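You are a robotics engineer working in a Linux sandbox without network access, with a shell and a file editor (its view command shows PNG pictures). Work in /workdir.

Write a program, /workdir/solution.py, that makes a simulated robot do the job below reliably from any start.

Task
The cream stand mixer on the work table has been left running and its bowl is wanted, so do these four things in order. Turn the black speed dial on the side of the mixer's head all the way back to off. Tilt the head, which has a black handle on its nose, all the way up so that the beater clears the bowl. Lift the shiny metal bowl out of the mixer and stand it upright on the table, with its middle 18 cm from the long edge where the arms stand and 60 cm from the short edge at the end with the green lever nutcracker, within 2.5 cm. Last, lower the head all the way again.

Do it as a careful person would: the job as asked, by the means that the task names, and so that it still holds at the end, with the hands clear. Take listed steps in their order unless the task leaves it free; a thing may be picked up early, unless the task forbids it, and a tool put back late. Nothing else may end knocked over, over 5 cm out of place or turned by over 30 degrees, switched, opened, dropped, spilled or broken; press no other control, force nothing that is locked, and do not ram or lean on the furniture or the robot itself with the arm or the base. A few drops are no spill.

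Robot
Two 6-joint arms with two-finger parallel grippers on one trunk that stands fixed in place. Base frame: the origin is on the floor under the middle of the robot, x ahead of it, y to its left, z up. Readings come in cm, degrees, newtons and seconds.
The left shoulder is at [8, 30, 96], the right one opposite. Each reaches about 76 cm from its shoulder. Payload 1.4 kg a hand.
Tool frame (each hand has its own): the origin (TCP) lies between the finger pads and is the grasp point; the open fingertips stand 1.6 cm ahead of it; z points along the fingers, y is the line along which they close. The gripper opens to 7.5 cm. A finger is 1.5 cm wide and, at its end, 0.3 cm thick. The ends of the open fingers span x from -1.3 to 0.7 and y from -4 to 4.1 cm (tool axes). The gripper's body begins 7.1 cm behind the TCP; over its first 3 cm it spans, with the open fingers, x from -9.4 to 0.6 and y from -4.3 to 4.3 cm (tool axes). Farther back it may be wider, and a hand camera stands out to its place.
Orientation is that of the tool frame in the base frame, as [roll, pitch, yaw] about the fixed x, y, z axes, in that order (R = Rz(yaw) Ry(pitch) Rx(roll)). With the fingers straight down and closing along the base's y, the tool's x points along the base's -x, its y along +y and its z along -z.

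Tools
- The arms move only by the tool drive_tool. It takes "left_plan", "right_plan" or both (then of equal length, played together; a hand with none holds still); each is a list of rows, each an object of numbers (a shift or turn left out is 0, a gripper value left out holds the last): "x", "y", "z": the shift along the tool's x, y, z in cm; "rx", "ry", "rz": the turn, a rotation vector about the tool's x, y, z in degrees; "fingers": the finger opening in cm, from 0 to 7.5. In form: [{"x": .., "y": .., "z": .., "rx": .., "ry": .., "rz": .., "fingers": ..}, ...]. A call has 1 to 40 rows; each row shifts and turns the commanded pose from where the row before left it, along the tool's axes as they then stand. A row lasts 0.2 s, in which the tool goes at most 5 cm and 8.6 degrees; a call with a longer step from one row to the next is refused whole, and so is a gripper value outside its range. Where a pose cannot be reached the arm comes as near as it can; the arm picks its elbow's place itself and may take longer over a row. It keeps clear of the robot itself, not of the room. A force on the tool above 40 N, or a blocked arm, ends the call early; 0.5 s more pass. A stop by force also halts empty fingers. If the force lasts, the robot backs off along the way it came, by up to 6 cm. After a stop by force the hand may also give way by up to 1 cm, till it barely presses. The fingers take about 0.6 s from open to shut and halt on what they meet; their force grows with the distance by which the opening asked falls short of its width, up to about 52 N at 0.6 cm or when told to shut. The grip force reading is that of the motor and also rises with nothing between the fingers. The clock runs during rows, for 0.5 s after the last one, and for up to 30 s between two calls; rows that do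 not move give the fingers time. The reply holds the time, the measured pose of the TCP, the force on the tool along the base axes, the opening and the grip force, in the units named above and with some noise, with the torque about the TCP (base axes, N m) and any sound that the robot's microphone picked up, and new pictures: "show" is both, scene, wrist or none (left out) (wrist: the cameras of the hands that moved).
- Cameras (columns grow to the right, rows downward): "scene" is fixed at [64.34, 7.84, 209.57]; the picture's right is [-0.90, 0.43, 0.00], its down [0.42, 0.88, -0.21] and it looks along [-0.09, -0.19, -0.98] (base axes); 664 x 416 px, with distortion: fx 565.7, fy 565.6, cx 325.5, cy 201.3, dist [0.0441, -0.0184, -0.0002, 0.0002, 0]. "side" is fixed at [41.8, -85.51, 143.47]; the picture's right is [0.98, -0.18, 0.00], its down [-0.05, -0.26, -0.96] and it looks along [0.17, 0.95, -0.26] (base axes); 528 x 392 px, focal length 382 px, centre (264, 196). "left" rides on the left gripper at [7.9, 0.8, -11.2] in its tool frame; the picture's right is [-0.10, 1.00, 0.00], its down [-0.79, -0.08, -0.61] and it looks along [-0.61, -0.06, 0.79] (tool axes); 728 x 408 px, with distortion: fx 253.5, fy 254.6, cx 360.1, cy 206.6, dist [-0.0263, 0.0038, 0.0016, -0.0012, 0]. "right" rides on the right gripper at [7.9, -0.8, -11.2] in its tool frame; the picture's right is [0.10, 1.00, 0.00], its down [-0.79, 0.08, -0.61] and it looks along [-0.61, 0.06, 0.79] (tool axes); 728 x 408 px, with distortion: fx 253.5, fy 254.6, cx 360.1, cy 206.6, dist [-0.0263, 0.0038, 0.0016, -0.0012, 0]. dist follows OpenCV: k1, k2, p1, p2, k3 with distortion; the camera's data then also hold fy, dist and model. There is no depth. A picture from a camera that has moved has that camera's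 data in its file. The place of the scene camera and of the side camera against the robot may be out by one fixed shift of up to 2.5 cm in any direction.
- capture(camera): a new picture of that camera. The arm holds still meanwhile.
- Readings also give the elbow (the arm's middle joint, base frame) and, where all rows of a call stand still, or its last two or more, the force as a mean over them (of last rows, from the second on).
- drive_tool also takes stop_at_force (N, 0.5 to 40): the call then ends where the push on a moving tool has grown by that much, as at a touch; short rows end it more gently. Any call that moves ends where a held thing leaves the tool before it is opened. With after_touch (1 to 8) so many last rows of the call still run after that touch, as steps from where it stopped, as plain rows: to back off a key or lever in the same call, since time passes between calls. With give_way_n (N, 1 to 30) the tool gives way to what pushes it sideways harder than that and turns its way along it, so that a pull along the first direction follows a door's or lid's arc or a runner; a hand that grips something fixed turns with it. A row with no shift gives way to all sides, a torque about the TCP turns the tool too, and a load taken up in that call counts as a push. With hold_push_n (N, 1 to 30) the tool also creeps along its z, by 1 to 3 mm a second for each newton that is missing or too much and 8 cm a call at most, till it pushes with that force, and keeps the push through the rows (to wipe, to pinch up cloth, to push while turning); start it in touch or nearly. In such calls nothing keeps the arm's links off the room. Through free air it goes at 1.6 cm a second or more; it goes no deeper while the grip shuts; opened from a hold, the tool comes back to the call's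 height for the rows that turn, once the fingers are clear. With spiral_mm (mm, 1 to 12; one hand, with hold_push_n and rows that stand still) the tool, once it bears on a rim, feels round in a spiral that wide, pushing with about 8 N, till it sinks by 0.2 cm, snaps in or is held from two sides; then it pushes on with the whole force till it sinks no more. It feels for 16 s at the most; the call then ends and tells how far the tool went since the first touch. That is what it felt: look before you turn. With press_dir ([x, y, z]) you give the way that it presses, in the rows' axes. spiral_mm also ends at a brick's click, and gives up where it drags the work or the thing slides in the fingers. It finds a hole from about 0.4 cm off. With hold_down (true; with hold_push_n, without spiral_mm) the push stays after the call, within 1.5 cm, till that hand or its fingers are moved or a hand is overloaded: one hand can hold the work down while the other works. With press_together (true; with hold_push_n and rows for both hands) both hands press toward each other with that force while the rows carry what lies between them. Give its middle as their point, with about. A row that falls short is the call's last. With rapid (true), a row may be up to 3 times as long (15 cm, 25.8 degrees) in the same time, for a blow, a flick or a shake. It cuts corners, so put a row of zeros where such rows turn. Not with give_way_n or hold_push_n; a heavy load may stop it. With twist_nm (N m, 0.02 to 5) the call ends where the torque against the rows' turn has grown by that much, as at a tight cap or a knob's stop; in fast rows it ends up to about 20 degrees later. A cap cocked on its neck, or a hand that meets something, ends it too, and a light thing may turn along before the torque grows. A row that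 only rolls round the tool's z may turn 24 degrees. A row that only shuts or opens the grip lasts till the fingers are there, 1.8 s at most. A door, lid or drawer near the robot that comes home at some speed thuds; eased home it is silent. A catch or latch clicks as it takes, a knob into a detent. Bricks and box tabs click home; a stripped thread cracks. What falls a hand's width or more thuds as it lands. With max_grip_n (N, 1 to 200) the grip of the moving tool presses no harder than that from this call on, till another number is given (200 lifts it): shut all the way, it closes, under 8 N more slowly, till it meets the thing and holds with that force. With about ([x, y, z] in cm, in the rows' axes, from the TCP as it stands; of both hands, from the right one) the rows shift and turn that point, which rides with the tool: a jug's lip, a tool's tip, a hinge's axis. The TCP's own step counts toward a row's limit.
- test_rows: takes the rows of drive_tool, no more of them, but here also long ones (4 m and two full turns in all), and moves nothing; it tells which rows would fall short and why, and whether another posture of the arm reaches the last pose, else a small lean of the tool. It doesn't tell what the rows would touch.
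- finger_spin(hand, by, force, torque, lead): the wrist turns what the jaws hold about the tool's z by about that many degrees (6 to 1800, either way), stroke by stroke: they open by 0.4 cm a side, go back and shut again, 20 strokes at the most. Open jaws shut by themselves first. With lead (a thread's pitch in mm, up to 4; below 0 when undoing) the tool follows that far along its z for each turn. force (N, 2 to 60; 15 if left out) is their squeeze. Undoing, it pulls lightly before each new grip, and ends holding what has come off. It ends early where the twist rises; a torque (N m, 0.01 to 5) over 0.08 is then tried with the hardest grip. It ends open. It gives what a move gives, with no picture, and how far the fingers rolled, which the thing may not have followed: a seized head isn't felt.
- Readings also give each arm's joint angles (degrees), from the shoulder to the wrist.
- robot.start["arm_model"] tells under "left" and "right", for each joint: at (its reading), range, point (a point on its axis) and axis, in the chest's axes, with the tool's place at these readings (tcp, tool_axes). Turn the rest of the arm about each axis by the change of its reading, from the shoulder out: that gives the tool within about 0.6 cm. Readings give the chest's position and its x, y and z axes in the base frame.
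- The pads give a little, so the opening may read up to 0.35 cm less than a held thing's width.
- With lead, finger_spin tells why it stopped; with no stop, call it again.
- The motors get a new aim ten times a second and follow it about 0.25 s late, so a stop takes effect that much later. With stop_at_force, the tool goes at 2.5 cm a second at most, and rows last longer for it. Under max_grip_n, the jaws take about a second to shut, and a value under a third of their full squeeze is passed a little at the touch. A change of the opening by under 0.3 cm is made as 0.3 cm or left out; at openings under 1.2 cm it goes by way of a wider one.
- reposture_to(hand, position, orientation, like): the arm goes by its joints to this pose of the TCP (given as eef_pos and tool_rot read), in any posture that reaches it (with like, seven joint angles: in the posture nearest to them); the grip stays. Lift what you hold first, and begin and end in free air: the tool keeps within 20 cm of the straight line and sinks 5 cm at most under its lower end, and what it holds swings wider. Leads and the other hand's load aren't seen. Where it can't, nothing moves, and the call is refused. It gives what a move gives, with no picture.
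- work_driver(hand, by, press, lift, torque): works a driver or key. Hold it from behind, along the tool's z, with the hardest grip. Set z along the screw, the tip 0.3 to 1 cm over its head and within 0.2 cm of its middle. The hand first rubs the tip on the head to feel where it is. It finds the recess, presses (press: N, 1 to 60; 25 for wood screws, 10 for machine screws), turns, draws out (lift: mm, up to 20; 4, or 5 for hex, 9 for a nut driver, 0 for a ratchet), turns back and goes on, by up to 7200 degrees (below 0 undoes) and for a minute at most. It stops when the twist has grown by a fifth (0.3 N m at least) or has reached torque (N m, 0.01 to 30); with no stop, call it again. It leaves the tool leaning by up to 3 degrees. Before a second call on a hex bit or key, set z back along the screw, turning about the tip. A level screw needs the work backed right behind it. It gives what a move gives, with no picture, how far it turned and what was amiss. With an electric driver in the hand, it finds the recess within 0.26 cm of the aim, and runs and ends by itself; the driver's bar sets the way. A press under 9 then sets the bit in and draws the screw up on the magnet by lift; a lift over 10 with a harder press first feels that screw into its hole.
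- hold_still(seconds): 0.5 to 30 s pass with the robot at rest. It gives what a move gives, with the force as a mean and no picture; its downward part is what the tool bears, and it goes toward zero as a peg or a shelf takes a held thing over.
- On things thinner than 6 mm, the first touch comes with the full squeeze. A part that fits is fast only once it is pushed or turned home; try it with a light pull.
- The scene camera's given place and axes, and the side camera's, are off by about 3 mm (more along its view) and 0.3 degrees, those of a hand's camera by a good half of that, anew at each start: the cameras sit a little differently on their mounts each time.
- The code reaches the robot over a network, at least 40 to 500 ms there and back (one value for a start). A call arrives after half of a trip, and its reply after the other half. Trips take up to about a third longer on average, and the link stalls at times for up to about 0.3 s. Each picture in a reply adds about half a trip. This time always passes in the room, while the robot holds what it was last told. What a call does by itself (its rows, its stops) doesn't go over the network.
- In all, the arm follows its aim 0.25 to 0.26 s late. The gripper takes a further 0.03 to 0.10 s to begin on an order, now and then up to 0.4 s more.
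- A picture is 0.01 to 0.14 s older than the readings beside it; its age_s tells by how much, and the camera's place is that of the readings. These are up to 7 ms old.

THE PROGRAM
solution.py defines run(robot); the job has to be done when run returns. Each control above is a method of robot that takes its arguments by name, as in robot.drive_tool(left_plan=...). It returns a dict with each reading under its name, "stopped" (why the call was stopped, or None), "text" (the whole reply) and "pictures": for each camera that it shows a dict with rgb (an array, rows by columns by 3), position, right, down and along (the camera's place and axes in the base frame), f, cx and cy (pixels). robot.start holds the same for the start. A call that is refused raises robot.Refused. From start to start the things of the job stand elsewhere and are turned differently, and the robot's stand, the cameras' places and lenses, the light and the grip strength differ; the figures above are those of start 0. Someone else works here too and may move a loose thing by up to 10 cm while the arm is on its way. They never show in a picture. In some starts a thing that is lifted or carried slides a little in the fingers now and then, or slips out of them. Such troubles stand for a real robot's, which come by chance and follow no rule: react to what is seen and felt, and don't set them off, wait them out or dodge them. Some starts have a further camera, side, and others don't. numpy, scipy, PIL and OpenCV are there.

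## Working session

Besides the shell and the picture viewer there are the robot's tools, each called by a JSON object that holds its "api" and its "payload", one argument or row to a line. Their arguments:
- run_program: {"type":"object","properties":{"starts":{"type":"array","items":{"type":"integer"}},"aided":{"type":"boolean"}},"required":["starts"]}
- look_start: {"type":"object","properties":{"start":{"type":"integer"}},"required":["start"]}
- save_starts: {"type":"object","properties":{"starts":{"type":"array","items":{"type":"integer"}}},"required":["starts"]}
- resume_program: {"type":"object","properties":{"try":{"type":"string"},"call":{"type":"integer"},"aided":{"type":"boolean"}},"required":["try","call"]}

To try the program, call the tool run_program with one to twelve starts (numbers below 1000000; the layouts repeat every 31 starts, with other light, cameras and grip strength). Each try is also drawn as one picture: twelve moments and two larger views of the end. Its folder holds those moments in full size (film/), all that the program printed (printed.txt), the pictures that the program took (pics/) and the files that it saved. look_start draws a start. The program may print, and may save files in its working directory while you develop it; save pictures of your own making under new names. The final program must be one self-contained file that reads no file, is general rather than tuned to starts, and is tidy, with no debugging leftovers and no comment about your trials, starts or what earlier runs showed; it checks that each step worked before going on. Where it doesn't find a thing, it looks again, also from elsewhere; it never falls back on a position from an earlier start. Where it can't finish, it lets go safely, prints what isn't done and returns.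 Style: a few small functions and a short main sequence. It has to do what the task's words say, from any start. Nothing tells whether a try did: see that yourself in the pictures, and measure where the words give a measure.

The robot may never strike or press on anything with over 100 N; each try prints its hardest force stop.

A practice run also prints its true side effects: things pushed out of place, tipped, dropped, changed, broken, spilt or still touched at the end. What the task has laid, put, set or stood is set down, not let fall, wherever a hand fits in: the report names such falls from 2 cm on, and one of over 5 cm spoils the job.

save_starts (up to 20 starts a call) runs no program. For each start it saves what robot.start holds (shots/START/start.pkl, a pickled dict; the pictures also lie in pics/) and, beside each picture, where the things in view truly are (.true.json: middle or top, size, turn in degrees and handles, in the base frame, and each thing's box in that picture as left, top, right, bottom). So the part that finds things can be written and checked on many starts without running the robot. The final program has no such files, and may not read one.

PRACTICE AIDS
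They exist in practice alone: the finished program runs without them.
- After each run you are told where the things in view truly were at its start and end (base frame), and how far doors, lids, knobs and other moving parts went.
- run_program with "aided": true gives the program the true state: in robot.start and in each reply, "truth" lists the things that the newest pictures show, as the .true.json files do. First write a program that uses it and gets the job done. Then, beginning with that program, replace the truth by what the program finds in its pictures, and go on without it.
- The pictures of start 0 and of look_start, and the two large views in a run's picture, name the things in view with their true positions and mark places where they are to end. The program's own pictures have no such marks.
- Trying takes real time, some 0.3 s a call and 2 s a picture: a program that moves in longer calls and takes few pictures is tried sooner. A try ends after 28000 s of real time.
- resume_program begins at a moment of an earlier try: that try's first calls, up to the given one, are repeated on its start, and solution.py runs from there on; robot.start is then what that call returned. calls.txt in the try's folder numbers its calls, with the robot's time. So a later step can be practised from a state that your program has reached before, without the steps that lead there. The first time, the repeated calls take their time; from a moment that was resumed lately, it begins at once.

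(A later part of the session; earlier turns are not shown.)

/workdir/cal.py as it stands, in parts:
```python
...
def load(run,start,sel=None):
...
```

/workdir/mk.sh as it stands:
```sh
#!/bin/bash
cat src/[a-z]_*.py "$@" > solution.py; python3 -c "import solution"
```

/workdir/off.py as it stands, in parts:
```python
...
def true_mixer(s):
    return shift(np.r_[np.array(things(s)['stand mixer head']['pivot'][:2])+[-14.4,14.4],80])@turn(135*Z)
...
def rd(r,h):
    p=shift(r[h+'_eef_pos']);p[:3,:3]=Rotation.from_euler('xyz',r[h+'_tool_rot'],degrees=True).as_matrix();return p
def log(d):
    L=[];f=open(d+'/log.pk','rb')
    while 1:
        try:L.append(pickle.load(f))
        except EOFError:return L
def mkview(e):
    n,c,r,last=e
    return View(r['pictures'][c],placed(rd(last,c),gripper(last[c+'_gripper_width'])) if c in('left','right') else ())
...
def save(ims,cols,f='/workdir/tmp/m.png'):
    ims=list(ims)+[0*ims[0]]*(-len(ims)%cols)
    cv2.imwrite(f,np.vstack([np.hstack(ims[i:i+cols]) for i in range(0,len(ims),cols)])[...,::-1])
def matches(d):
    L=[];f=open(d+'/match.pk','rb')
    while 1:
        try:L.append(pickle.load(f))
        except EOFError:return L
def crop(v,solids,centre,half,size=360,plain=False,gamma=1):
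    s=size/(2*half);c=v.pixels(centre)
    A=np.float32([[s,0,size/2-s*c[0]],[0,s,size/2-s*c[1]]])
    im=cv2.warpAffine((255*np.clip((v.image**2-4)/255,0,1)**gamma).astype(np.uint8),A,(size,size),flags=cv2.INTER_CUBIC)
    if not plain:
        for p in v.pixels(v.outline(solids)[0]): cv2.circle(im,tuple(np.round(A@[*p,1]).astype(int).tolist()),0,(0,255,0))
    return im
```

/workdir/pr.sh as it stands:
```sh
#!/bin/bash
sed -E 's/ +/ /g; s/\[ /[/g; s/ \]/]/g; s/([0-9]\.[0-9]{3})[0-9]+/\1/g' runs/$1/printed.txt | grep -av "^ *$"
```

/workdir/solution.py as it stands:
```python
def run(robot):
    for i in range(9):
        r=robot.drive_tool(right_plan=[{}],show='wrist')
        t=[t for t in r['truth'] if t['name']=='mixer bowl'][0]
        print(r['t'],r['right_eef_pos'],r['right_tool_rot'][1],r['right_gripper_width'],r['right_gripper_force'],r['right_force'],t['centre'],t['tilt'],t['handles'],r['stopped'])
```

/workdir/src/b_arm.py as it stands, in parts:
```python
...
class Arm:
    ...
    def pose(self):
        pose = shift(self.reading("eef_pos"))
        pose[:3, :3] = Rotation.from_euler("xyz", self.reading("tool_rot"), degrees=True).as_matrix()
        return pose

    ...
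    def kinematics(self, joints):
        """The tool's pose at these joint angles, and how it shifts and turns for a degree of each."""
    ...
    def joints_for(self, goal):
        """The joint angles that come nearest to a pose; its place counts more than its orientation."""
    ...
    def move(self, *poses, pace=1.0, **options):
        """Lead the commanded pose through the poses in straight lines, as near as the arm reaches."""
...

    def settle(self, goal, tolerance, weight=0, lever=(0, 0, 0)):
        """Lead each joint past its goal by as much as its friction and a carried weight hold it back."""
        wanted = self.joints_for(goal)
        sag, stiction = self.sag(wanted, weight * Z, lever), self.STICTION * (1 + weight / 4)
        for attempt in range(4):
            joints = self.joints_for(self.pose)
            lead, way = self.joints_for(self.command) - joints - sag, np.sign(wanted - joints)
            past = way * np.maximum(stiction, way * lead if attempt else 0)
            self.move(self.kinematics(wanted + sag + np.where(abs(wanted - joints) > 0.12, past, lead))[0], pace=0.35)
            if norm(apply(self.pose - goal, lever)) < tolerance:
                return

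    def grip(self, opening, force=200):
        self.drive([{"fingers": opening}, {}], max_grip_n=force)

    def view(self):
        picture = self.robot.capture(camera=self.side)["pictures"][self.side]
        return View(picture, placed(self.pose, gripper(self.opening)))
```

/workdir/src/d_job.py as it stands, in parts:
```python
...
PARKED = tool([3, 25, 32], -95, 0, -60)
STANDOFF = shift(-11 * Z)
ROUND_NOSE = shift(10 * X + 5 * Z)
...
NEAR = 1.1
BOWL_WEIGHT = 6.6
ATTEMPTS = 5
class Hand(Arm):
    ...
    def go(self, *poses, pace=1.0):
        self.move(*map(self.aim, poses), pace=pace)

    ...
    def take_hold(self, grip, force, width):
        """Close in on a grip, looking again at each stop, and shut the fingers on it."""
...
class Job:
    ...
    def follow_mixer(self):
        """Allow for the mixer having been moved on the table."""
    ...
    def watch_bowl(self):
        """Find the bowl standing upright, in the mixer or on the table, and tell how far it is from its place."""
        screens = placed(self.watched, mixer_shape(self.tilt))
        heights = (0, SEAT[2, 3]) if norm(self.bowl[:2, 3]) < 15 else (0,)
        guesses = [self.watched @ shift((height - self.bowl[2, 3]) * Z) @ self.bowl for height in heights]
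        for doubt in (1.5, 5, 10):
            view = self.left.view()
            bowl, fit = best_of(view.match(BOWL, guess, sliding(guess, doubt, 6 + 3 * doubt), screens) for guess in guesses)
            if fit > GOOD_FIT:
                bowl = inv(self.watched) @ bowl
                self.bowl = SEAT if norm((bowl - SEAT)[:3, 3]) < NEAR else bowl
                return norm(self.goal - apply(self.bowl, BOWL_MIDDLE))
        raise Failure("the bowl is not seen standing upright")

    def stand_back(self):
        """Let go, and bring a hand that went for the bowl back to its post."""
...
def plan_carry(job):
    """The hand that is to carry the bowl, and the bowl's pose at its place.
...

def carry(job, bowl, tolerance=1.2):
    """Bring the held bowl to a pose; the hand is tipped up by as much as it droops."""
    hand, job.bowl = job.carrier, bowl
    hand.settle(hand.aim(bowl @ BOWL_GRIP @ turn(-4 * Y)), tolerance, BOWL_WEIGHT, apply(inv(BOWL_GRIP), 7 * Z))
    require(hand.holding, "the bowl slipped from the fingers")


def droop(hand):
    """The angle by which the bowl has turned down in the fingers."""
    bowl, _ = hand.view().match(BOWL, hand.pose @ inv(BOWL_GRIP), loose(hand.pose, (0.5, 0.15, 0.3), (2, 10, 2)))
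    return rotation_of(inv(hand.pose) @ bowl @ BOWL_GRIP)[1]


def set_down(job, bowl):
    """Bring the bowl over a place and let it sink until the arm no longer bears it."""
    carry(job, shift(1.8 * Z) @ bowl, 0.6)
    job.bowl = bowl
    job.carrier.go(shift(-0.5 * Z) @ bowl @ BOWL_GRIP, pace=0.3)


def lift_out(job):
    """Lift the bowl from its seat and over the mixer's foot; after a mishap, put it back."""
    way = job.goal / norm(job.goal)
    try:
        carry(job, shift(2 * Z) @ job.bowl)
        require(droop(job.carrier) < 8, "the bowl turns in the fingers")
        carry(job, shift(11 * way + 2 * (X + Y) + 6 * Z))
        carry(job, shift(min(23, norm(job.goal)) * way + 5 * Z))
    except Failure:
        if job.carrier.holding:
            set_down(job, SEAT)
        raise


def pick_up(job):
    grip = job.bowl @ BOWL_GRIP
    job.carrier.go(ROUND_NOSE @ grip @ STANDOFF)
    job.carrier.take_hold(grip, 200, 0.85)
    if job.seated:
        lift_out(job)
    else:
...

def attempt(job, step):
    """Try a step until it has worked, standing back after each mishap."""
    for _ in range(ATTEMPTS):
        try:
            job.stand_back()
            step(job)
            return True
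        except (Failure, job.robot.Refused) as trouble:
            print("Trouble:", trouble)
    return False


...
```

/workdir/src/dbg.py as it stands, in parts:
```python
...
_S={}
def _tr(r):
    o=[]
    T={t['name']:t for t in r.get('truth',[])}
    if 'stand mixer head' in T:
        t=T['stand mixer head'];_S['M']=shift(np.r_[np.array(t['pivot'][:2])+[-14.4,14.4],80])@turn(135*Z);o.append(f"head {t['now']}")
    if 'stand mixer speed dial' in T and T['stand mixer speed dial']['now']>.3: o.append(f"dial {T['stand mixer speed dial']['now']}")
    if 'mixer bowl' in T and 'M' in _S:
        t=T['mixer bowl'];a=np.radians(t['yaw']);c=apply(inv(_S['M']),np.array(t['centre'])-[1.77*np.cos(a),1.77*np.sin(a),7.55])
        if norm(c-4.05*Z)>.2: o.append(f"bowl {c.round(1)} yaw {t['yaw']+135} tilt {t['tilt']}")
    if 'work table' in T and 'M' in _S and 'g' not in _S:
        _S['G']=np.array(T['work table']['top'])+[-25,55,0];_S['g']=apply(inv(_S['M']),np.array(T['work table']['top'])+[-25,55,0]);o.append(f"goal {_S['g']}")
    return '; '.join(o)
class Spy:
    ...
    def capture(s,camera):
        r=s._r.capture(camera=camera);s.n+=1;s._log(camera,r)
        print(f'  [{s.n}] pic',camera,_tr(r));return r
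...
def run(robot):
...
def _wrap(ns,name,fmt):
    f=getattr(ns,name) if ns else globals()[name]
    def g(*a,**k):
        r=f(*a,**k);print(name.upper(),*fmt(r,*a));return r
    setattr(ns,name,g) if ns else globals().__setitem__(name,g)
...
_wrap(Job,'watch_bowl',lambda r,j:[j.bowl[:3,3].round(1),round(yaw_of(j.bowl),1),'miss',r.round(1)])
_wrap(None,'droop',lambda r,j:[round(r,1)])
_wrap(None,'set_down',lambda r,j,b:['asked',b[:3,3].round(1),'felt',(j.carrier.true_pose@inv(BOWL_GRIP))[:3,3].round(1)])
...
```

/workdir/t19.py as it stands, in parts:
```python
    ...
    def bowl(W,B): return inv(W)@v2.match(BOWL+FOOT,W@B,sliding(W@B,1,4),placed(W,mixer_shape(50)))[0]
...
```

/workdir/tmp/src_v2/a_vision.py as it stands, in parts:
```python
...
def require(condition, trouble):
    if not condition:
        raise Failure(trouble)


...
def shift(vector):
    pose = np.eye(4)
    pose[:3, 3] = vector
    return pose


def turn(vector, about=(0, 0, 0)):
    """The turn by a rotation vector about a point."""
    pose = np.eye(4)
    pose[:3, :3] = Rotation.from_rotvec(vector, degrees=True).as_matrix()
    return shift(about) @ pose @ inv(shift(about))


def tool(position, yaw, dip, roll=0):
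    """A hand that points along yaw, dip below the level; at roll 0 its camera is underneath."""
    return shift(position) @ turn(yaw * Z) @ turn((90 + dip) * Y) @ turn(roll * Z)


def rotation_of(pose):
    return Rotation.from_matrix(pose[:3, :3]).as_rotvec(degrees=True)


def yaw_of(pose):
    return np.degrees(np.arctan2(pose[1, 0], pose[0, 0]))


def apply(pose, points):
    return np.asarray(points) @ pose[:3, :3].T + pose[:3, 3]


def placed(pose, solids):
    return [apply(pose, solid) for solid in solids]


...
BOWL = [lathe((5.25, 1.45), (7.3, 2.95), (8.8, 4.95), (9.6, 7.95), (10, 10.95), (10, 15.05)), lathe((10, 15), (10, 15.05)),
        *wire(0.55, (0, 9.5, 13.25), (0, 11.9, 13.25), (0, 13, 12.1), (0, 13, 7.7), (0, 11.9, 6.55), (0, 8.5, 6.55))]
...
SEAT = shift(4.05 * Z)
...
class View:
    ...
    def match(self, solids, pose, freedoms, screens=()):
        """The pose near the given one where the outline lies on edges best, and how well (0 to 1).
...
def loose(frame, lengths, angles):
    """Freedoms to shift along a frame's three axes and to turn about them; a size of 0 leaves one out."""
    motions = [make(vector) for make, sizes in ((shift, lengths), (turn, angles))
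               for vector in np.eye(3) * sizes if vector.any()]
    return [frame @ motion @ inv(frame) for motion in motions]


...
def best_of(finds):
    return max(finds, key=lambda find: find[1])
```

```bash
cd /workdir && cat > res.py <<'E'
# usage: res.py run call body.py : builds a practice solution that restores the job state at a call and runs body(job)
import sys,pickle,subprocess,base64
d,call,body=sys.argv[1],int(sys.argv[2]),sys.argv[3]
f=open(f'runs/{d}/state.pk','rb');S=None
while 1:
    try:s=pickle.load(f)
    except EOFError:break
    if s[0]<=call:S=s
S=(S[0],S[1],[(*a[:4],{k:v for k,v in a[4].items() if k not in('truth','text')}) for a in S[2]])
st=pickle.load(open(f'runs/{d}/log.pk','rb'))[3]
blob=base64.b64encode(pickle.dumps((S,{k:st[k] for k in('arm_model','chest position')},st.get('truth',[])))).decode()
open('tmp/res_tail.py','w').write(f'''
import base64
_ST,_EX,_TR=pickle.loads(base64.b64decode("{blob}"))
def _run(robot):
    robot.start={{**robot.start,**_EX}};_tr(dict(truth=_TR));robot.n={call};robot.last={{**_ST[2][0][4],**robot.start}}
    job=Job(robot);vars(job).update(_ST[1])
    for h,a in zip((job.right,job.left),_ST[2]): h.command,h.offset,h.skew,h.close,h.reply=a
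    body(job)
'''+open(body).read())
subprocess.run(['./mk.sh','src/dbg.py','tmp/res_tail.py'])
E
cat > tmp/b.py <<'E'
def body(job):
    h=job.carrier=job.right;way=job.goal/norm(job.goal);d=job.mixer[:3,:3]@(11*way+2*(X+Y))
    for i in range(9):
        h.move(shift(d/8)@h.command,pace=.35)
        r=job.robot.capture(camera='right');print([(t['centre'],t['handles']) for t in r['truth'] if t['name']=='mixer bowl'])
E
python3 res.py 016_start25 72 tmp/b.py
```

```text
(no output)
```

{"api": "resume_program", "payload": {
  "try": "016_start25",
  "call": 72,
  "aided": true
}}

```text
start 25: the program ran to its end; ended at 184 s after 20 calls; force stops 0; side effects: mixer bowl is still touched; picture: runs/019_start25/film.png
truly, at the start (base frame, cm): stand mixer speed dial middle [69.9, -18.1, 108.8], turned to 60.0 degrees (shut 0.0, open 120.0); stand mixer head middle [69.8, -7.6, 108.6], turned to -0.0 degrees (shut 0.0, open 50.0); mixer bowl middle [62.8, -3.2, 91.6], turned -135.0 degrees; work table top [90.0, -35.0, 80.0], turned -90.0 degrees; stand mixer beater middle [64.1, -2.0, 93.1], turned to 2952.6 degrees (shut 0.0, open 180.0); stand mixer middle [69.0, -6.9, 91.2], turned -135.0 degrees; daisy head middle [80.5, 32.6, 80.7], turned -50.0 degrees; daisy head middle [82.0, 19.6, 80.7], turned 30.0 degrees
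truly, at the end (base frame, cm): stand mixer speed dial middle [74.2, -22.4, 110.6], turned to 0.0 degrees (shut 0.0, open 120.0); stand mixer head middle [75.8, -13.7, 116.2], turned to 50.0 degrees (shut 0.0, open 50.0); mixer bowl middle [60.8, 6.0, 92.7], turned -140.0 degrees; work table top [90.0, -35.0, 80.0], turned -90.0 degrees; stand mixer beater middle [63.8, -1.7, 112.4], turned to 22753.2 degrees (shut 0.0, open 180.0); stand mixer middle [69.0, -6.9, 91.2], turned -135.0 degrees; daisy head middle [82.0, 19.6, 80.7], turned 30.0 degrees; daisy head middle [80.5, 32.6, 80.7], turned -50.0 degrees
truly, parts that move: stand mixer speed dial turns from 0 (shut) to 120 (open) degrees: 60 at the start, 0 to 60 on the way, 0 at the end; stand mixer head turns from 0 (shut) to 50 (open) degrees: -0 at the start, -0 to 50 on the way, 50 at the end; stand mixer beater turns from 0 (shut) to 180 (open) degrees: 2952.6 at the start, 2952.6 to 22753.2 on the way, 22753.2 at the end
```

```bash
cd /workdir && ./pr.sh 019_start25 | cut -c1-200
```

```text
start head 50.0; bowl [0.3 -0.4 6.] yaw -1.0 tilt 3; goal [14.92 -16.19 0.]
 [73] r 166 at [55.5 -8.6 96.9] err [-1.7 -1.2 -8.7] [-5 15 -1] F [3 0 -8] w 0.77 q [16 21 110 -21 62 -10] 
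 [74] pic right head 50.0; bowl [1. -0.8 6.] yaw -1.0 tilt 2
[([62.7, -2.0, 93.5], [[54.6, -9.9, 95.5]])]
 [75] r 168 at [55.1 -7.2 96.8] err [-1.8 -1.2 -8.8] [-6 15 -1] F [1 -1 -7] w 0.77 q [18 21 110 -21 64 -10] 
 [76] pic right head 50.0; bowl [2.5 -1.4 5.9] yaw 0.0 tilt 2
[([62.1, -0.5, 93.4], [[54.2, -8.5, 95.4]])]
 [77] r 170 at [54.6 -6. 96.8] err [-1.9 -1.3 -8.9] [-6 15 -1] F [-1 -2 -6] w 0.77 q [20 21 110 -21 66 -10] 
 [78] pic right head 50.0; bowl [3.6 -2. 5.7] yaw 0.0 tilt 2
[([61.7, 0.7, 93.2], [[53.7, -7.2, 95.4]])]
 [79] r 172 at [55.9 -3.5 101.1] err [-0.3 -0.2 -4.5] [-3 6 0] F [8 3 -5] w 0.95 q [22 21 108 -28 67 -9] 
 [80] pic right head 50.0; bowl [4.3 -3.4 5.2] yaw 0.0 tilt 17
[([62.2, 2.2, 92.7], [[55.0, -4.8, 98.3]])]
 [81] r 174 at [55.6 -2.5 101.3] err [-0.3 -0.5 -4.3] [-3 6 0] F [1 -1 -4] w 0.94 q [24 21 108 -28 69 -9] 
 [82] pic right head 50.0; bowl [4.6 -3.6 5.2] yaw -1.0 tilt 19
[([62.1, 2.6, 92.7], [[54.8, -4.0, 98.6]])]
 [83] r 176 at [55.1 -1.3 101.4] err [-0.4 -0.8 -4.2] [-3 6 -1] F [-3 -2 -4] w 0.94 q [26 21 107 -28 71 -9] 
 [84] pic right head 50.0; bowl [5.4 -3.8 5.] yaw -2.0 tilt 21
[([61.7, 3.3, 92.6], [[54.3, -3.0, 98.7]])]
 [85] r 178 at [54.9 -0.4 101.6] err [-0.3 -1.3 -4.1] [-4 6 -1] F [-4 -3 -4] w 0.94 q [27 21 106 -27 74 -9] 
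 [86] pic right head 50.0; bowl [5.8 -4. 5.] yaw -4.0 tilt 23
[([61.5, 3.8, 92.6], [[54.1, -2.2, 98.9]])]
 [87] r 180 at [54.6 0.8 101.9] err [-0.3 -1.4 -3.8] [-4 5 -2] F [-6 -5 -4] w 0.94 q [29 22 105 -27 76 -9] 
 [88] pic right head 50.0; bowl [6.6 -4.4 5.2] yaw -5.0 tilt 25
[([61.2, 4.6, 92.7], [[53.8, -1.0, 99.3]])]
 [89] r 182 at [54.2 2.3 102.] err [-0.3 -1.3 -3.7] [-4 5 -1] F [-4 -4 -2] w 0.94 q [31 23 104 -27 77 -9] 
 [90] pic right head 50.0; bowl [7.8 -5.1 5.2] yaw -5.0 tilt 26
[([60.8, 6.0, 92.7], [[53.4, 0.4, 99.4]])]
END head 50.0; bowl [7.8 -5.1 5.2] yaw -5.0 tilt 26 ERR 14.6 13.2
```

```bash
cd /workdir && cat >> off.py <<'E'
def true_bowl(truth):
    t=[t for t in truth if t['name']=='mixer bowl'][0];d=np.array(t['handles'][0])-t['centre']
    th=np.degrees(np.arctan2(d[2],norm(d[:2]))-np.arctan2(2.35,11.25));th=np.sign(th)*t['tilt']
    return shift(t['centre'])@turn((np.degrees(np.arctan2(d[1],d[0]))-90)*Z)@turn(th*X)@shift([0,-1.77,-7.55])
def states(d):
    L={};f=open(d+'/state.pk','rb')
    while 1:
        try:s=pickle.load(f);L[s[0]]=s
        except EOFError:return L
E
cat > t25.py <<'E'
from off import *
st,L=pickle.load(open('runs/017_start25/caps.pk','rb'))
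M=true_mixer(25);S=states('runs/016_start25')[72];J=S[1];_,off,skew,*_=S[2][0]
tp=lambda p:inv(J['mixer'])@shift(-off)@turn(-skew,p[:3,3])@p
E=[(74,'right',L[0],st),(74,'left',L[1],st)]+[e for e in log('runs/016_start25') if e[0] in(73,87)]+[e for e in log('runs/019_start25') if e[0] in (78,80,84,90)]
ims=[]
for e in E:
    v=mkview(e);B=inv(M)@true_bowl(e[2]['truth']);h=rd(e[3],'right');t0=time.time()
    print(e[0],e[1],'true',B[:3,3].round(1),rotation_of(B).round(),'tcp in bowl',(inv(B)@tp(h))[:3,3].round(1))
    for k in range(2):
        if e[1]=='right':
            b,fit=best_of(v.match(BOWL,h@turn(d*Y)@inv(shift(d/10*Z)@BOWL_GRIP),loose(h,(1,.15,1),(2,12,3))) for d in (0,30));b2=tp(h)@inv(h)@b
        else:
            H=J['watched']@tp(h)
            b,fit=best_of(v.match(BOWL,H@turn(d*Y)@inv(shift(d/10*Z)@BOWL_GRIP),loose(H,1.5,(4,15,4))) for d in (0,30));b2=inv(J['watched'])@b
        print('     ',b2[:3,3].round(1),rotation_of(b2).round(),round(fit,3),(inv(b2)@tp(h))[:3,3].round(1))
    ims.append(crop(v,placed(b,BOWL),apply(b,8*Z),170 if e[1]=='right' else 75))
save(ims,4)
E
python3 t25.py | tr -s ' '; for s in 4 5 11 22 23 24 26; do ./pr.sh 016_start$s | sed -n '/DROOP/,/Done: stand/p' | grep -a " r [0-9]* at" | sed -E 's/.* ([0-9.]+)\] err.* w ([0-9.]+) .*/\1:\2/' | head -11 | tr '\n' ' '; echo; done
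```

```text
74 right true [ 7.3 -2.7 5. ] [23. -1. -7.] tcp in bowl [ 0.5 12.8 12.3]
 [ 6.4 -2.8 5.8] [22. 7. -3.] 0.205 [ 0.1 12.4 11.8]
 [ 6.4 -2.8 5.8] [22. 7. -3.] 0.205 [ 0.1 12.4 11.8]
74 left true [ 7.3 -2.7 5. ] [23. -1. -7.] tcp in bowl [ 0.5 12.8 12.3]
 [ 6.1 -2.9 4.9] [22. 7. -0.] 0.243 [ 0.8 12.6 12.7]
 [ 5.9 -3. 4.8] [21. 7. -1.] 0.241 [ 0.7 12.6 12.9]
73 right true [ 0.3 -0.8 6.2] [-3. 0. -0.] tcp in bowl [-0.3 12.3 10.6]
 [ 0.1 -0.8 6.9] [-3. -1. -1.] 0.232 [ 0.1 12.3 9.8]
 [ 0.1 -0.8 6.9] [-3. -1. -1.] 0.233 [ 0.1 12.3 9.8]
87 left true [16.3 -9. 2.5] [ 39. -6. -18.] tcp in bowl [ 0.1 12.2 11.8]
 [ 11.7 -18.6 7.2] [ 5. -1. -21.] 0.145 [ 0.9 13.7 10.9]
 [ 11.7 -18.7 7.2] [ 5. -2. -20.] 0.134 [ 1.1 13.7 11. ]
78 right true [ 3.6 -2.2 5.7] [-2. 0. -0.] tcp in bowl [-0.1 12.1 10.6]
 [ 3.8 -3.4 6.1] [-3. -0. 1.] 0.175 [ 0. 13.1 10.5]
 [ 3.5 -3.4 7.1] [-4. 2. 1.] 0.178 [ 0. 13. 9.8]
80 right true [ 4.3 -1.1 5. ] [17. -0. -1.] tcp in bowl [-0. 12.8 12.1]
 [ 3.6 -1.2 5.5] [15. 4. 2.] 0.205 [ 0.5 12.2 12. ]
 [ 3.4 -1.3 5.5] [14. 5. 2.] 0.2 [ 0.4 12.2 12.1]
84 right true [ 5.5 -1. 4.9] [21. -1. -5.] tcp in bowl [ 0.4 12.8 11.9]
 [ 4. -1.7 5.6] [16. 10. 1.] 0.183 [ 0.1 12.1 12.5]
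 [ 4.5 -1.3 5.6] [18. 7. 1.] 0.179 [ 0.4 12.3 11.9]
90 right true [ 8.2 -1.6 5.1] [26. -2. -8.] tcp in bowl [ 0.5 12.8 11.6]
 [ 7. -2. 5.9] [24. 9. -2.] 0.176 [ 0.1 12.3 11.5]
 [ 7. -2. 5.9] [24. 9. -2.] 0.174 [ 0.1 12.3 11.5]
95.2:0.78 93.8:0.78 90.6:0.78 89.5:0.78 90.8:0.78 89.5:0.78 89.6:0.78 89.5:5.46 93.1:5.46 97.2:5.46 110.1:5.46 
96.:0.76 95.6:0.78 92.3:0.78 91.1:0.78 91.7:0.78 91.3:0.78 91.4:0.78 91.4:5.46 93.9:5.46 98.1:5.46 111.9:5.46 
96.6:0.76 95.5:0.76 92.4:0.76 91.1:0.76 92.2:0.76 91.1:0.76 91.1:0.76 91.1:5.52 93.7:5.52 98.8:5.52 112.1:5.52 
97.:0.78 96.3:0.78 93.3:0.78 92.2:0.78 92.8:0.78 93.7:0.78 93.3:0.78 92.2:0.78 92.3:0.78 92.1:5.53 94.4:5.53 
95.6:0.79 98.:0.79 96.6:0.79 96.1:0.79 93.:0.79 91.9:0.79 92.6:0.79 91.9:0.79 92.:0.79 92.:5.46 94.6:5.46 
97.6:0.78 96.3:0.78 93.2:0.78 92.:0.78 92.2:0.78 92.:5.49 94.4:5.49 99.6:5.49 112.6:5.49 
96.7:0.78 95.1:0.78 92.4:0.78 90.4:0.78 90.5:0.78 90.3:5.54 93.9:5.54 98.5:5.54 111.5:5.54 
```

View /workdir/tmp/m.png

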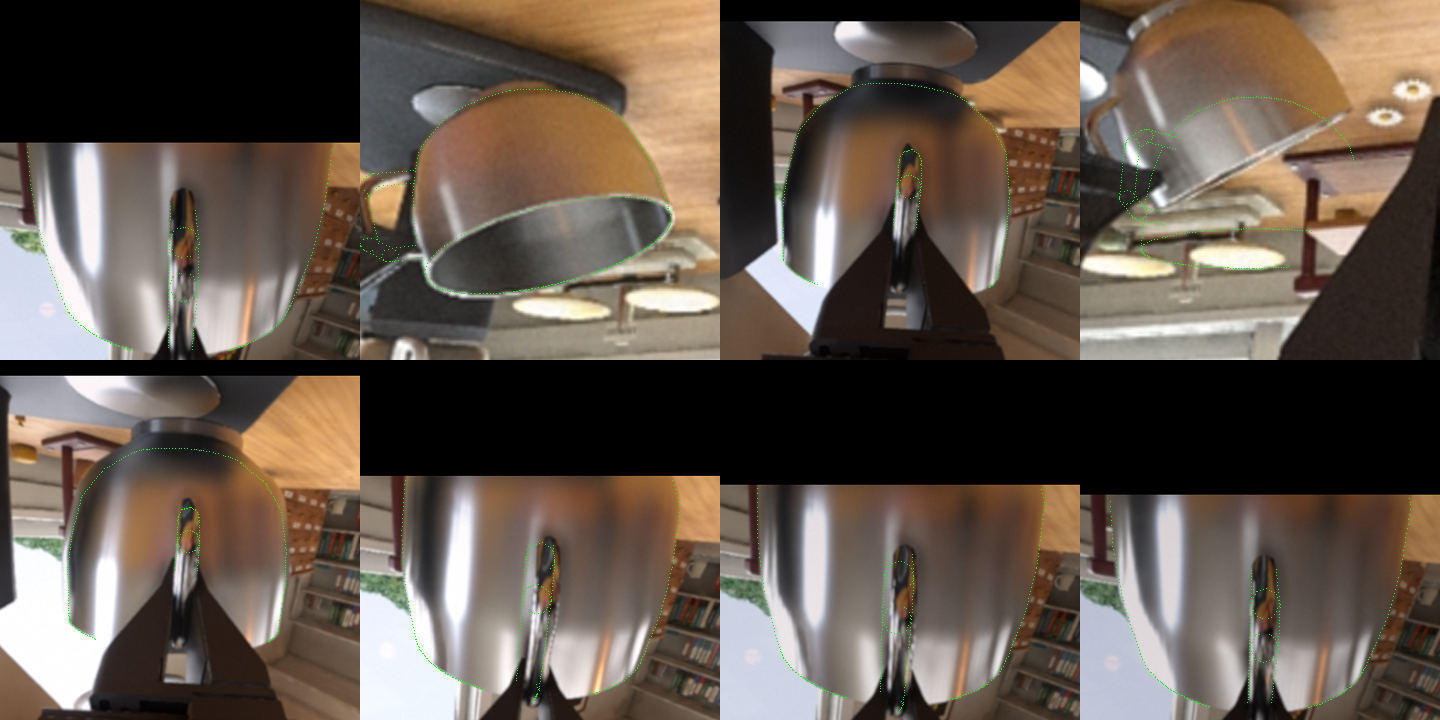

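```bash
cd /workdir && cat > tmp/b.py <<'E'
BOWL_GRIP = tool([0, 11.2, 8.4], -90, 25)
def inhand(job):
    hd=job.carrier;h=hd.pose;v=hd.view()
    b,fit=best_of(v.match(BOWL,h@turn(d*Y)@inv(shift(d/15*Z+.8*Y)@BOWL_GRIP),loose(h,(1,.15,1),(2,12,3))) for d in (0,30))
    print('INHAND',(inv(b)@h)[:3,3].round(1),rotation_of(inv(h)@b@BOWL_GRIP).round())
def body(job):
    h=job.carrier=job.right;way=job.goal/norm(job.goal);grip=job.bowl@BOWL_GRIP
    h.go(ROUND_NOSE @ grip @ STANDOFF);h.take_hold(grip,200,.85)
    for p in (6*Z,11*way+2*(X+Y)+6*Z,20*way+6*Z,11*way+2*(X+Y)+6*Z,6*Z,11*way+2*(X+Y)+6*Z):
        carry(job,shift(p),9);inhand(job)
E
python3 res.py 016_start25 57 tmp/b.py
```

```text
(no output)
```

{"api": "resume_program", "payload": {
  "try": "016_start25",
  "call": 57,
  "aided": true
}}

```text
start 25: the program ran to its end; ended at 199 s after 27 calls; force stops 0; side effects: mixer bowl is still touched; picture: runs/020_start25/film.png
truly, at the start (base frame, cm): stand mixer speed dial middle [69.9, -18.1, 108.8], turned to 60.0 degrees (shut 0.0, open 120.0); stand mixer head middle [69.8, -7.6, 108.6], turned to -0.0 degrees (shut 0.0, open 50.0); mixer bowl middle [62.8, -3.2, 91.6], turned -135.0 degrees; work table top [90.0, -35.0, 80.0], turned -90.0 degrees; stand mixer beater middle [64.1, -2.0, 93.1], turned to 2952.6 degrees (shut 0.0, open 180.0); stand mixer middle [69.0, -6.9, 91.2], turned -135.0 degrees; daisy head middle [80.5, 32.6, 80.7], turned -50.0 degrees; daisy head middle [82.0, 19.6, 80.7], turned 30.0 degrees
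truly, at the end (base frame, cm): stand mixer speed dial middle [74.2, -22.3, 110.6], turned to 0.0 degrees (shut 0.0, open 120.0); stand mixer head middle [75.8, -13.7, 116.2], turned to 49.9 degrees (shut 0.0, open 50.0); mixer bowl middle [57.6, 10.5, 91.4], turned -118.0 degrees; work table top [90.0, -35.0, 80.0], turned -90.0 degrees; stand mixer beater middle [63.8, -1.7, 112.4], turned to 22753.2 degrees (shut 0.0, open 180.0); stand mixer middle [69.0, -6.9, 91.2], turned -135.0 degrees; daisy head middle [82.0, 19.6, 80.7], turned 30.0 degrees; daisy head middle [80.5, 32.6, 80.7], turned -50.0 degrees; daisy head middle [86.5, 27.6, 80.7], turned -10.0 degrees; 20 gram weight middle [96.0, 0.1, 81.0], turned -90.0 degrees
truly, parts that move: stand mixer speed dial turns from 0 (shut) to 120 (open) degrees: 60 at the start, -0 to 60 on the way, 0 at the end; stand mixer head turns from 0 (shut) to 50 (open) degrees: -0 at the start, -0 to 50 on the way, 49.9 at the end; stand mixer beater turns from 0 (shut) to 180 (open) degrees: 2952.6 at the start, 2952.6 to 22753.2 on the way, 22753.2 at the end; typewriter Z key slides from 0 (shut) to 12 (open) mm: -0 at the start, -0 to -0 on the way, -0 at the end; typewriter A key slides from 0 (shut) to 12 (open) mm: -0 at the start, -0 to -0 on the way, -0 at the end; typewriter Q key slides from 0 (shut) to 12 (open) mm: -0 at the start, -0 to -0 on the way, -0 at the end; flower press crank turns from 0 (shut) to 1800 (open) degrees: 0 at the start, 0 to 0 on the way, 0 at the end
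```

```bash
cd /workdir && ./pr.sh 020_start25 | sed -n '/TAKE_HOLD/,$p' | grep -av match | cut -c1-150
```

```text
TAKE_HOLD right [0.39 0.08 -0.03] [0. 0. 0.] 0.72 60.4
 [71] r 157 at [56.2 -9.4 95.3] err [-1.8 -1. -8.4] [-5 15 -2] F [1 2 -9] w 0.72 q [15 24 110 -21 62 -11] 
 [72] pic right head 50.0; bowl [0.2 -0.3 6.2] yaw -1.0 tilt 2
INHAND [-0.1 12. 8.4] [-0. -0. 1.]
 [73] r 165 at [55.8 2.4 101.] err [-0.3 -1.3 -2.5] [-3 4 -2] F [-3 -3 -1] w 0.85 q [30 26 102 -29 77 -6] 
 [74] pic right head 50.0; bowl [7.3 -6.4 5.2] yaw -5.0 tilt 27
INHAND [0.2 12. 9.6] [1. 42. 0.]
 [75] r 172 at [57.2 12. 98.6] err [-1.4 -0.6 -5.5] [-6 8 1] F [-7 -6 -5] w 0.85 q [38 42 77 -16 82 -3] 
 [76] pic right head 50.0; bowl [14.4 -13.5 1.9] yaw -1.0 tilt 32
INHAND [0.1 12. 9.8] [2. 41. -0.]
 [77] r 180 at [53.1 4.3 99.3] err [-2.3 1.5 -5.5] [-3 9 4] F [5 7 -4] w 0.86 q [31 26 104 -27 72 -4] 
 [78] pic right head 50.0; bowl [14.6 -5.5 3.2] yaw 11.0 tilt 29
INHAND [0.1 12. 10.7] [-6. 36. 5.]
 [79] r 187 at [56.2 -6.8 100.5] err [-1.7 1.7 -2.8] [0 6 4] F [-1 3 -2] w 0.94 q [16 22 108 -27 57 -9] 
 [80] pic right head 49.9; bowl [7.5 0.2 5.5] yaw 25.0 tilt 25
INHAND [0.1 12.2 8.] [2. -3. 6.]
 [81] r 194 at [55.4 3. 100.4] err [-0.6 -0.5 -2.7] [-3 4 0] F [-5 -3 -3] w 0.92 q [30 27 102 -28 77 -6] 
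 [82] pic right head 49.9; bowl [13.2 -6.4 4.5] yaw 16.0 tilt 27
INHAND [0. 12.4 12.1] [-1. 3. -2.]
END head 49.9; bowl [14. -6. 3.9] yaw 17.0 tilt 28 ERR 12.0 10.3
```

```bash
cd /workdir && python3 - <<'E'
p='/workdir/src/d_job.py';t=open(p).read()
def rep(a,b):
    global t
    assert t.count(a)==1,a
    t=t.replace(a,b)
rep(t[t.index("def carry(job"):t.index("def attempt")],'''def carry(job, bowl, tolerance=1.2):
    """Bring the held bowl to a pose in short stages; if it slides, the grip's width changes and the hand rises."""
    hand, start, width = job.carrier, job.bowl, job.carrier.opening
    way, swing = (bowl - start)[:3, 3], rotation_of(inv(start) @ bowl)
    for part in np.linspace(0, 1, int(norm(way) / 5) + 2)[1:]:
        job.bowl = shift(part * way) @ start @ turn(part * swing)
        aim = hand.aim(job.bowl @ BOWL_GRIP @ turn(-4 * Y))  # tipped up by as much as the hand droops
        for retry in range(3):
            miss = hand.lead(aim, retry, BOWL_WEIGHT, apply(inv(BOWL_GRIP), 7 * Z))
            require(abs(hand.opening - width) < 0.08 and miss[2] < 4, "the bowl slid in the fingers")
            if norm(miss) < tolerance:
                break


def set_down(job, bowl):
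    """Bring the bowl over a place and let it sink until the arm no longer bears it."""
    carry(job, HOVER @ bowl, 0.6)
    job.bowl = bowl
    job.carrier.go(shift(-0.5 * Z) @ bowl @ BOWL_GRIP, pace=0.3)


def deliver(job, place):
    """Lift the held bowl, take it over the mixer's foot and set it down; correct its place before letting go."""
    hand, seated, way = job.carrier, job.seated, job.goal / norm(job.goal)
    carry(job, HOVER @ job.bowl)
    if seated:
        carry(job, HOVER @ SEAT @ shift(19 * way + X + Y))
        carry(job, HOVER @ shift(22 * way + X + Y))
    carry(job, HOVER @ place)
    set_down(job, place)
    for _ in range(3):
        if hand is job.left or job.watch_bowl() < NEAR / 2:
            return
        hand.offset = hand.offset + job.mixer[:3, :3] @ (place - job.bowl)[:3, 3]
        set_down(job, place)


def held_bowl(hand):
    """The bowl's pose, however far it has slid and swung down in the fingers."""
    view, freedoms = hand.view(), loose(hand.pose, (1, 0.15, 1), (4, 10, 5))
    guesses = [hand.pose @ turn(droop * Y) @ inv(BOWL_GRIP) @ shift(-Y - droop / 20 * Z) for droop in (0, 20, 40)]
    bowl, _ = best_of(view.match(BOWL, guess, freedoms) for guess in guesses)
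    return hand.true_pose @ inv(hand.pose) @ bowl


def draw_upright(job):
    """Stand a bowl that has slid in the fingers on its foot: on its seat, or on the table clear of the mixer."""
    hand, heading = job.carrier, turn(yaw_of(job.bowl) * Z)
    for _ in range(ATTEMPTS):
        if not hand.holding:
            return
        bowl = held_bowl(hand)
        x, y, _ = bowl[:3, 3]
        job.bowl = (SEAT if np.hypot(x, y) < 9 else shift([max(x, 19), min(y, -4), 0])) @ heading
        if lean_of(bowl) < 6 and norm((bowl - job.bowl)[:3, 3]) < 2:
            return
        aim = job.bowl @ BOWL_GRIP @ turn(-13 * Y)
        aim[:3, 3] = (job.bowl @ inv(bowl) @ hand.true_pose)[:3, 3]
        hand.settle(hand.aim(aim), 1)


def move_bowl(job):
    """Bring the bowl to its place from wherever it stands."""
    job.right.go(PARKED)
    job.follow_mixer()
    if job.watch_bowl() < NEAR:
        return
    job.carrier, place = plan_carry(job)
    job.carrier.go(ROUND_NOSE @ job.bowl @ BOWL_GRIP @ STANDOFF)
    job.carrier.take_hold(job.bowl @ BOWL_GRIP, 200, 0.85)
    try:
        deliver(job, place)
    except Failure:
        draw_upright(job)
        raise
    job.stand_back()
    require(job.watch_bowl() < NEAR, "the bowl is not at its place")


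''')
rep("STANDOFF = shift","HOVER = shift(2 * Z)\nSTANDOFF = shift")
rep("self.bowl = SEAT if norm((bowl - SEAT)[:3, 3]) < NEAR else bowl","if self.bowl is not SEAT or norm((bowl - SEAT)[:3, 3]) > NEAR:\n                    self.bowl = bowl")
open(p,'w').write(t)
p='/workdir/src/b_arm.py';t=open(p).read()
rep(t[t.index("    def settle("):t.index("    def grip(")],'''    def lead(self, goal, retry, weight=0, lever=(0, 0, 0)):
        """Lead each joint past its goal by as much as its friction and a weight at the lever's end hold it back.

        A retry adds to the lead what was still missing. Returns by how much the lever's end is off.
        """
        wanted, joints = self.joints_for(goal), self.joints_for(self.pose)
        sag, way = self.sag(wanted, weight * Z, lever), np.sign(wanted - joints)
        lead = self.joints_for(self.command) - joints - sag
        past = way * np.maximum(self.STICTION * (1 + weight / 4), way * lead if retry else 0)
        self.move(self.kinematics(wanted + sag + np.where(abs(wanted - joints) > 0.12, past, lead))[0], pace=0.35)
        return apply(self.pose - goal, lever)

    def settle(self, goal, tolerance):
        for retry in range(4):
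            if norm(self.lead(goal, retry)) < tolerance:
                return

''')
open(p,'w').write(t)
p='/workdir/src/a_vision.py';t=open(p).read()
rep("def apply(","def lean_of(pose):\n    return np.degrees(np.arccos(min(pose[2, 2], 1)))\n\n\ndef apply(")
open(p,'w').write(t)
p='/workdir/src/dbg.py';t=open(p).read()
rep("_wrap(None,'droop',lambda r,j:[round(r,1)])","_wrap(None,'held_bowl',lambda r,j:[r[:3,3].round(1),rotation_of(r).round(),(inv(r)@j.true_pose)[:3,3].round(1)])")
rep("c=apply(inv(_S['M']),np.array(t['centre'])-[1.77*np.cos(a),1.77*np.sin(a),7.55])","c=(inv(_S['M'])@shift(t['centre'])@turn((t['yaw']-90)*Z)@turn(t['tilt']*(t['tilt']>5)*X)@shift([0,-1.77,-7.55]))[:3,3]")
open(p,'w').write(t)
E
cat > tmp/b.py <<'E'
def body(job):
    job.carrier=job.right
    draw_upright(job)
    attempt(job,move_bowl)
E
python3 res.py 016_start25 74 tmp/b.py
```

```text
(no output)
```

{"api": "resume_program", "payload": {
  "try": "016_start25",
  "call": 74,
  "aided": true
}}

```text
start 25: the program ran to its end; ended at 292 s after 51 calls; force stops 0; side effects: none; picture: runs/021_start25/film.png
truly, at the start (base frame, cm): stand mixer speed dial middle [69.9, -18.1, 108.8], turned to 60.0 degrees (shut 0.0, open 120.0); stand mixer head middle [69.8, -7.6, 108.6], turned to -0.0 degrees (shut 0.0, open 50.0); mixer bowl middle [62.8, -3.2, 91.6], turned -135.0 degrees; work table top [90.0, -35.0, 80.0], turned -90.0 degrees; stand mixer beater middle [64.1, -2.0, 93.1], turned to 2952.6 degrees (shut 0.0, open 180.0); stand mixer middle [69.0, -6.9, 91.2], turned -135.0 degrees; daisy head middle [80.5, 32.6, 80.7], turned -50.0 degrees; daisy head middle [82.0, 19.6, 80.7], turned 30.0 degrees
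truly, at the end (base frame, cm): stand mixer speed dial middle [74.2, -22.3, 110.6], turned to 0.0 degrees (shut 0.0, open 120.0); stand mixer head middle [75.8, -13.7, 116.2], turned to 49.9 degrees (shut 0.0, open 50.0); mixer bowl middle [64.2, 18.6, 87.5], turned -151.0 degrees; work table top [90.0, -35.0, 80.0], turned -90.0 degrees; stand mixer beater middle [63.8, -1.7, 112.4], turned to 22753.2 degrees (shut 0.0, open 180.0); stand mixer middle [69.0, -6.9, 91.2], turned -135.0 degrees
truly, parts that move: stand mixer speed dial turns from 0 (shut) to 120 (open) degrees: 60 at the start, 0 to 60 on the way, 0 at the end; stand mixer head turns from 0 (shut) to 50 (open) degrees: -0 at the start, -0 to 50 on the way, 49.9 at the end; stand mixer beater turns from 0 (shut) to 180 (open) degrees: 2952.6 at the start, 2952.6 to 22753.2 on the way, 22753.2 at the end
```

```bash
cd /workdir && ./pr.sh 021_start25 | sed -E 's/ q \[[^]]*\]//; s/match ([0-9]+) \[[^]]*\]/m\1/' | cut -c1-150
```

```text
start head 50.0; bowl [7.2 -2.7 5.] yaw -4.0 tilt 23; goal [14.92 -16.19 0.]
 [75] pic right head 50.0; bowl [7.2 -2.7 5.] yaw -4.0 tilt 23
 m7 d [0.5 -1.9 -1.2] [-8.7 2.9 -3.3] fit 0.068
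 m7 d [0.7 0.7 -2.2] [-5.4 -1.4 6.7] fit 0.133
 m7 d [2.1 0.3 1.] [1.4 -7.6 0.4] fit 0.205
HELD_BOWL [6.4 -3. 5.7] [21. 7. -2.] [0.1 12.3 12.1]
 [76] r 178 at [55.2 -9.2 97.7] err [-0.3 0.8 0.4] [0 -1 2] F [2 2 1] w 0.95 
 [77] r 179 at [55.3 -9.3 97.6] err [-0.6 1.4 1.6] [1 -2 4] F [-1 1 2] w 0.95 
 [78] pic right head 50.0; bowl [1.9 -0.8 4.2] yaw 3.0 tilt 2
 m7 d [-1. -0.2 -5.1] [-7.7 9.3 1.6] fit 0.241
 m7 d [1.1 2.2 0.6] [7. -4. 1.6] fit 0.248
 m7 d [4.4 5.8 4.6] [20.8 -16.7 1.6] fit 0.237
HELD_BOWL [1.7 -1.4 4.8] [-2. -2. 3.] [0.1 13.1 12.4]
 [79] r 187 at [54.8 -9.7 97.5] err [-0.2 0.9 0.1] [0 -1 2] F [5 3 -2] w 0.95 
 [80] pic right head 49.9; bowl [1.9 -0.3 4.] yaw 3.0 tilt 1
 m7 d [-1.3 -1. -5.5] [-9.2 10.6 0.8] fit 0.25
 m7 d [0.8 1.5 0.2] [5.8 -2.7 0.7] fit 0.253
 m7 d [4.3 5.3 4.3] [20.4 -16.4 0.6] fit 0.25
HELD_BOWL [1.6 0.1 4.3] [0. -2. 3.] [0.1 12.7 12.3]
 [81] r 195 at [54.7 -9.6 97.5] err [-0.1 0.1 -0.] [0 0 1] F [1 0 -1] w 0.95 
 [82] r 197 at [54.7 -9.6 97.5] err [-0.1 0.1 -0.] [0 0 0] F [3 0 0] w 5.51 
 [83] r 199 at [48.3 -16.9 98.6] err [0.3 0.1 -0.2] [0 0 0] F [4 1 0] w 5.51 
 [84] r 201 at [42.2 -9.6 103.7] err [0.1 -0.2 -0.6] [0 0 0] F [1 1 -3] w 5.51 
 [85] r 203 at [44.6 -16.8 112.8] err [0. 0. 0.] [0 0 0] F [1 2 2] w 5.51 
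 [86] r 204 at [44.6 -16.8 112.8] err [0. 0. 0.] [0 0 0] F [1 1 2] w 5.51 
 [87] pic scene head 49.9; bowl [2.1 -0.5 4.] yaw 3.0 tilt 0
 m15 d [-0. 0. 0.] [0. 0. -0.1] fit 0.216
 m15 d [0. 0. 0.] [0. 0. -0.1] fit 0.221
 [88] pic left head 49.9; bowl [2.1 -0.5 4.] yaw 3.0 tilt 0
 m7 d [-5.6 3.6 0.2] [0.3 -0.4 12.1] fit 0.053
 m7 d [-0.7 1. 0.] [0.1 -0.1 3.4] fit 0.241
WATCH_BOWL [1.2 -0.2 4.1] 3.4 miss 21.3
 [89] r 219 at [42.4 -9.6 104.3] err [0.1 -0.4 -0.1] [0 -1 0] F [-2 -2 -2] w 5.51 
 [90] r 221 at [48.8 -16.4 99.1] err [-0.6 -0.1 -0.3] [0 0 0] F [-8 1 -2] w 5.51 
 [91] r 222 at [48.9 -16.4 99.2] err [-0.5 -0.1 -0.2] [0 0 0] F [-3 0 0] w 5.51 
 [92] pic right head 49.9; bowl [2.1 -0.5 4.] yaw 3.0 tilt 0
 m22 d [-0.1 -0.6 -0.4] [-0.7 0. 0.] fit 0.209
 [93] r 227 at [52.8 -12.6 96.7] err [-0.4 -0.2 -0.] [0 0 0] F [-5 -1 2] w 5.51 
 [94] pic right head 49.9; bowl [2.1 -0.5 4.] yaw 3.0 tilt 0
 m22 d [-0.1 0.5 0.1] [0.1 -0. -0.4] fit 0.237
 [95] r 231 at [54.5 -10.2 95.5] err [-0.4 -0.3 -0.1] [0 0 0] F [-8 -2 0] w 5.51 
 [96] pic right head 49.9; bowl [2.1 -0.5 4.] yaw 3.0 tilt 0
 m22 d [0. 0.1 0.1] [0.4 0.1 -0.2] fit 0.218
 [97] r 234 at [55.7 -8.7 94.8] err [-0.4 -0.3 0.] [0 0 0] F [-5 -2 0] w 5.51 
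 [98] r 235 at [55.7 -8.7 94.8] err [-0.5 -0.5 -0.1] [0 0 0] F [-6 -4 0] w 5.51 
 [99] r 236 at [55.9 -8.5 94.8] err [-0.5 -0.4 -0.3] [0 1 0] F [-3 -2 0] w 5.51 
 [100] r 238 at [55.9 -8.4 94.8] err [-0.5 -0.4 -0.3] [0 1 0] F [-4 -2 0] w 0.77 
TAKE_HOLD right [0.15 0.07 0.1] [-0. 1. 0.] 0.77 59.9
 [101] r 241 at [55.6 -8.8 97.] err [-1.5 -0.8 -8.4] [-5 15 -2] F [-2 1 -8] w 0.77 
 [102] r 243 at [55.8 -4. 96.8] err [-2. -1.4 -8.] [-6 14 -1] F [-10 -4 -7] w 0.77 
 [103] r 245 at [55.6 0.6 97.3] err [-1.8 -1.5 -8.2] [-7 13 -1] F [-8 -4 -6] w 0.77 
 [104] r 246 at [55.1 5.3 97.] err [-1.9 -1.6 -8.5] [-8 13 0] F [-6 -4 -6] w 0.77 
 [105] r 248 at [54.8 9.9 96.9] err [-1.7 -1.6 -9.] [-10 12 0] F [-8 -7 -6] w 0.77 
 [106] r 250 at [54.7 11.4 94.7] err [-2. -1.8 -9.7] [-11 13 0] F [-5 -4 -6] w 0.77 
 [107] r 251 at [54.9 12.9 92.7] err [-1.9 -1.9 -9.7] [-11 13 0] F [-2 -2 -5] w 0.77 
 [108] r 254 at [55.2 15. 93.1] err [-1.7 -1.6 -8.8] [-11 11 1] F [0 0 -4] w 0.77 
 [109] r 255 at [55. 14.7 92.2] err [-1.7 -1.5 -8.4] [-11 10 1] F [1 0 -3] w 0.77 
 [110] r 256 at [55.4 15. 93.1] err [-1.8 -1.6 -9.2] [-11 11 1] F [-7 -7 -5] w 0.77 
 [111] r 260 at [55. 14.8 91.1] err [-0.4 -0.2 0.6] [0 0 0] F [-9 -8 2] w 0.77 
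SET_DOWN asked [14.5 -16.1 0.] felt [14.7 -15.7 0.1]
 [112] pic left head 49.9; bowl [14.8 -16.4 0.] yaw -15.0 tilt 1
 m7 d [-0.3 0.5 0.] [0. -0. 1.5] fit 0.228
WATCH_BOWL [15.1 -16.2 -0.] -13.5 miss 0.6
 [113] r 267 at [55.2 14.2 92.4] err [-1.9 -1.1 -11.6] [-13 13 1] F [0 0 -9] w 0.77 
 [114] r 268 at [56. 14.6 94.] err [-2. -1.1 -8.9] [-11 12 1] F [-2 -3 -4] w 0.77 
 [115] r 270 at [55.5 14. 91.9] err [-1.9 -1.3 -7.8] [-10 10 1] F [0 1 -3] w 0.77 
 [116] r 273 at [55.5 14.2 91.1] err [-0.2 -0.2 0.6] [0 0 0] F [-7 -8 2] w 0.77 
SET_DOWN asked [14.5 -16.1 0.] felt [14.5 -15.8 0.1]
 [117] pic left head 49.9; bowl [14.2 -16.3 0.] yaw -15.0 tilt 1
 m7 d [0.1 -0. -0.] [0. -0. 0.] fit 0.23
WATCH_BOWL [14.5 -16.2 0.] -15.0 miss 0.1
 [118] r 278 at [55.5 14.2 91.2] err [-0. -0. 0.1] [0 0 0] F [2 2 0] w 0.77 
 [119] r 280 at [55.5 14.2 91.2] err [-0. 0. 0.1] [1 0 0] F [4 4 -1] w 5.47 
 [120] r 282 at [47.4 9.5 94.1] err [-0. -0.2 -0.6] [-1 1 0] F [6 5 0] w 5.47 
 [121] r 284 at [39.8 16.3 99.4] err [-0.2 -0.1 -0.8] [-1 0 0] F [0 -2 -2] w 5.47 
 [122] r 287 at [44.8 -17. 112.6] err [0.1 0.1 -0.2] [0 1 0] F [4 1 2] w 5.47 
 [123] pic left head 49.9; bowl [14. -16.3 -0.] yaw -16.0 tilt 0
 m7 d [0.2 -0.2 -0.] [-0.1 0.1 -2.8] fit 0.203
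WATCH_BOWL [14.1 -16.2 -0.] -17.7 miss 0.4
END head 49.9; bowl [14. -16.3 -0.] yaw -16.0 tilt 0 ERR 1.6 0.9
```

```bash
cd /workdir && python3 res.py 016_start25 82 tmp/b.py; cat > t26.py <<'E'
from off import *
ims=[]
for s in (24,26,22,5):
    d=f'runs/016_start{s}';lg={e[0]:e for e in log(d)}
    ms=[m for m in matches(d) if len(m[1])==7 and lg[m[0]][1]=='left'][2:]
    print(s,[(m[0],round(float(m[6]),3)) for m in ms])
    m=min(ms,key=lambda m:m[6]);v=mkview(lg[m[0]]);print([t['tilt'] for t in lg[m[0]][2]['truth'] if t['name']=='mixer bowl'])
    ims+=[crop(v,placed(m[5],BOWL),apply(m[5],8*Z),90,plain=p) for p in (0,1)]
save(ims,4)
E
python3 t26.py
```

```text
24 [(77, 0.13), (83, 0.197), (113, 0.197)]
[3]
26 [(77, 0.144), (83, 0.17), (112, 0.171)]
[1]
22 [(78, 0.173), (83, 0.179), (89, 0.245), (119, 0.243)]
[3]
5 [(77, 0.19), (80, 0.209), (86, 0.237), (119, 0.242)]
[2]
```

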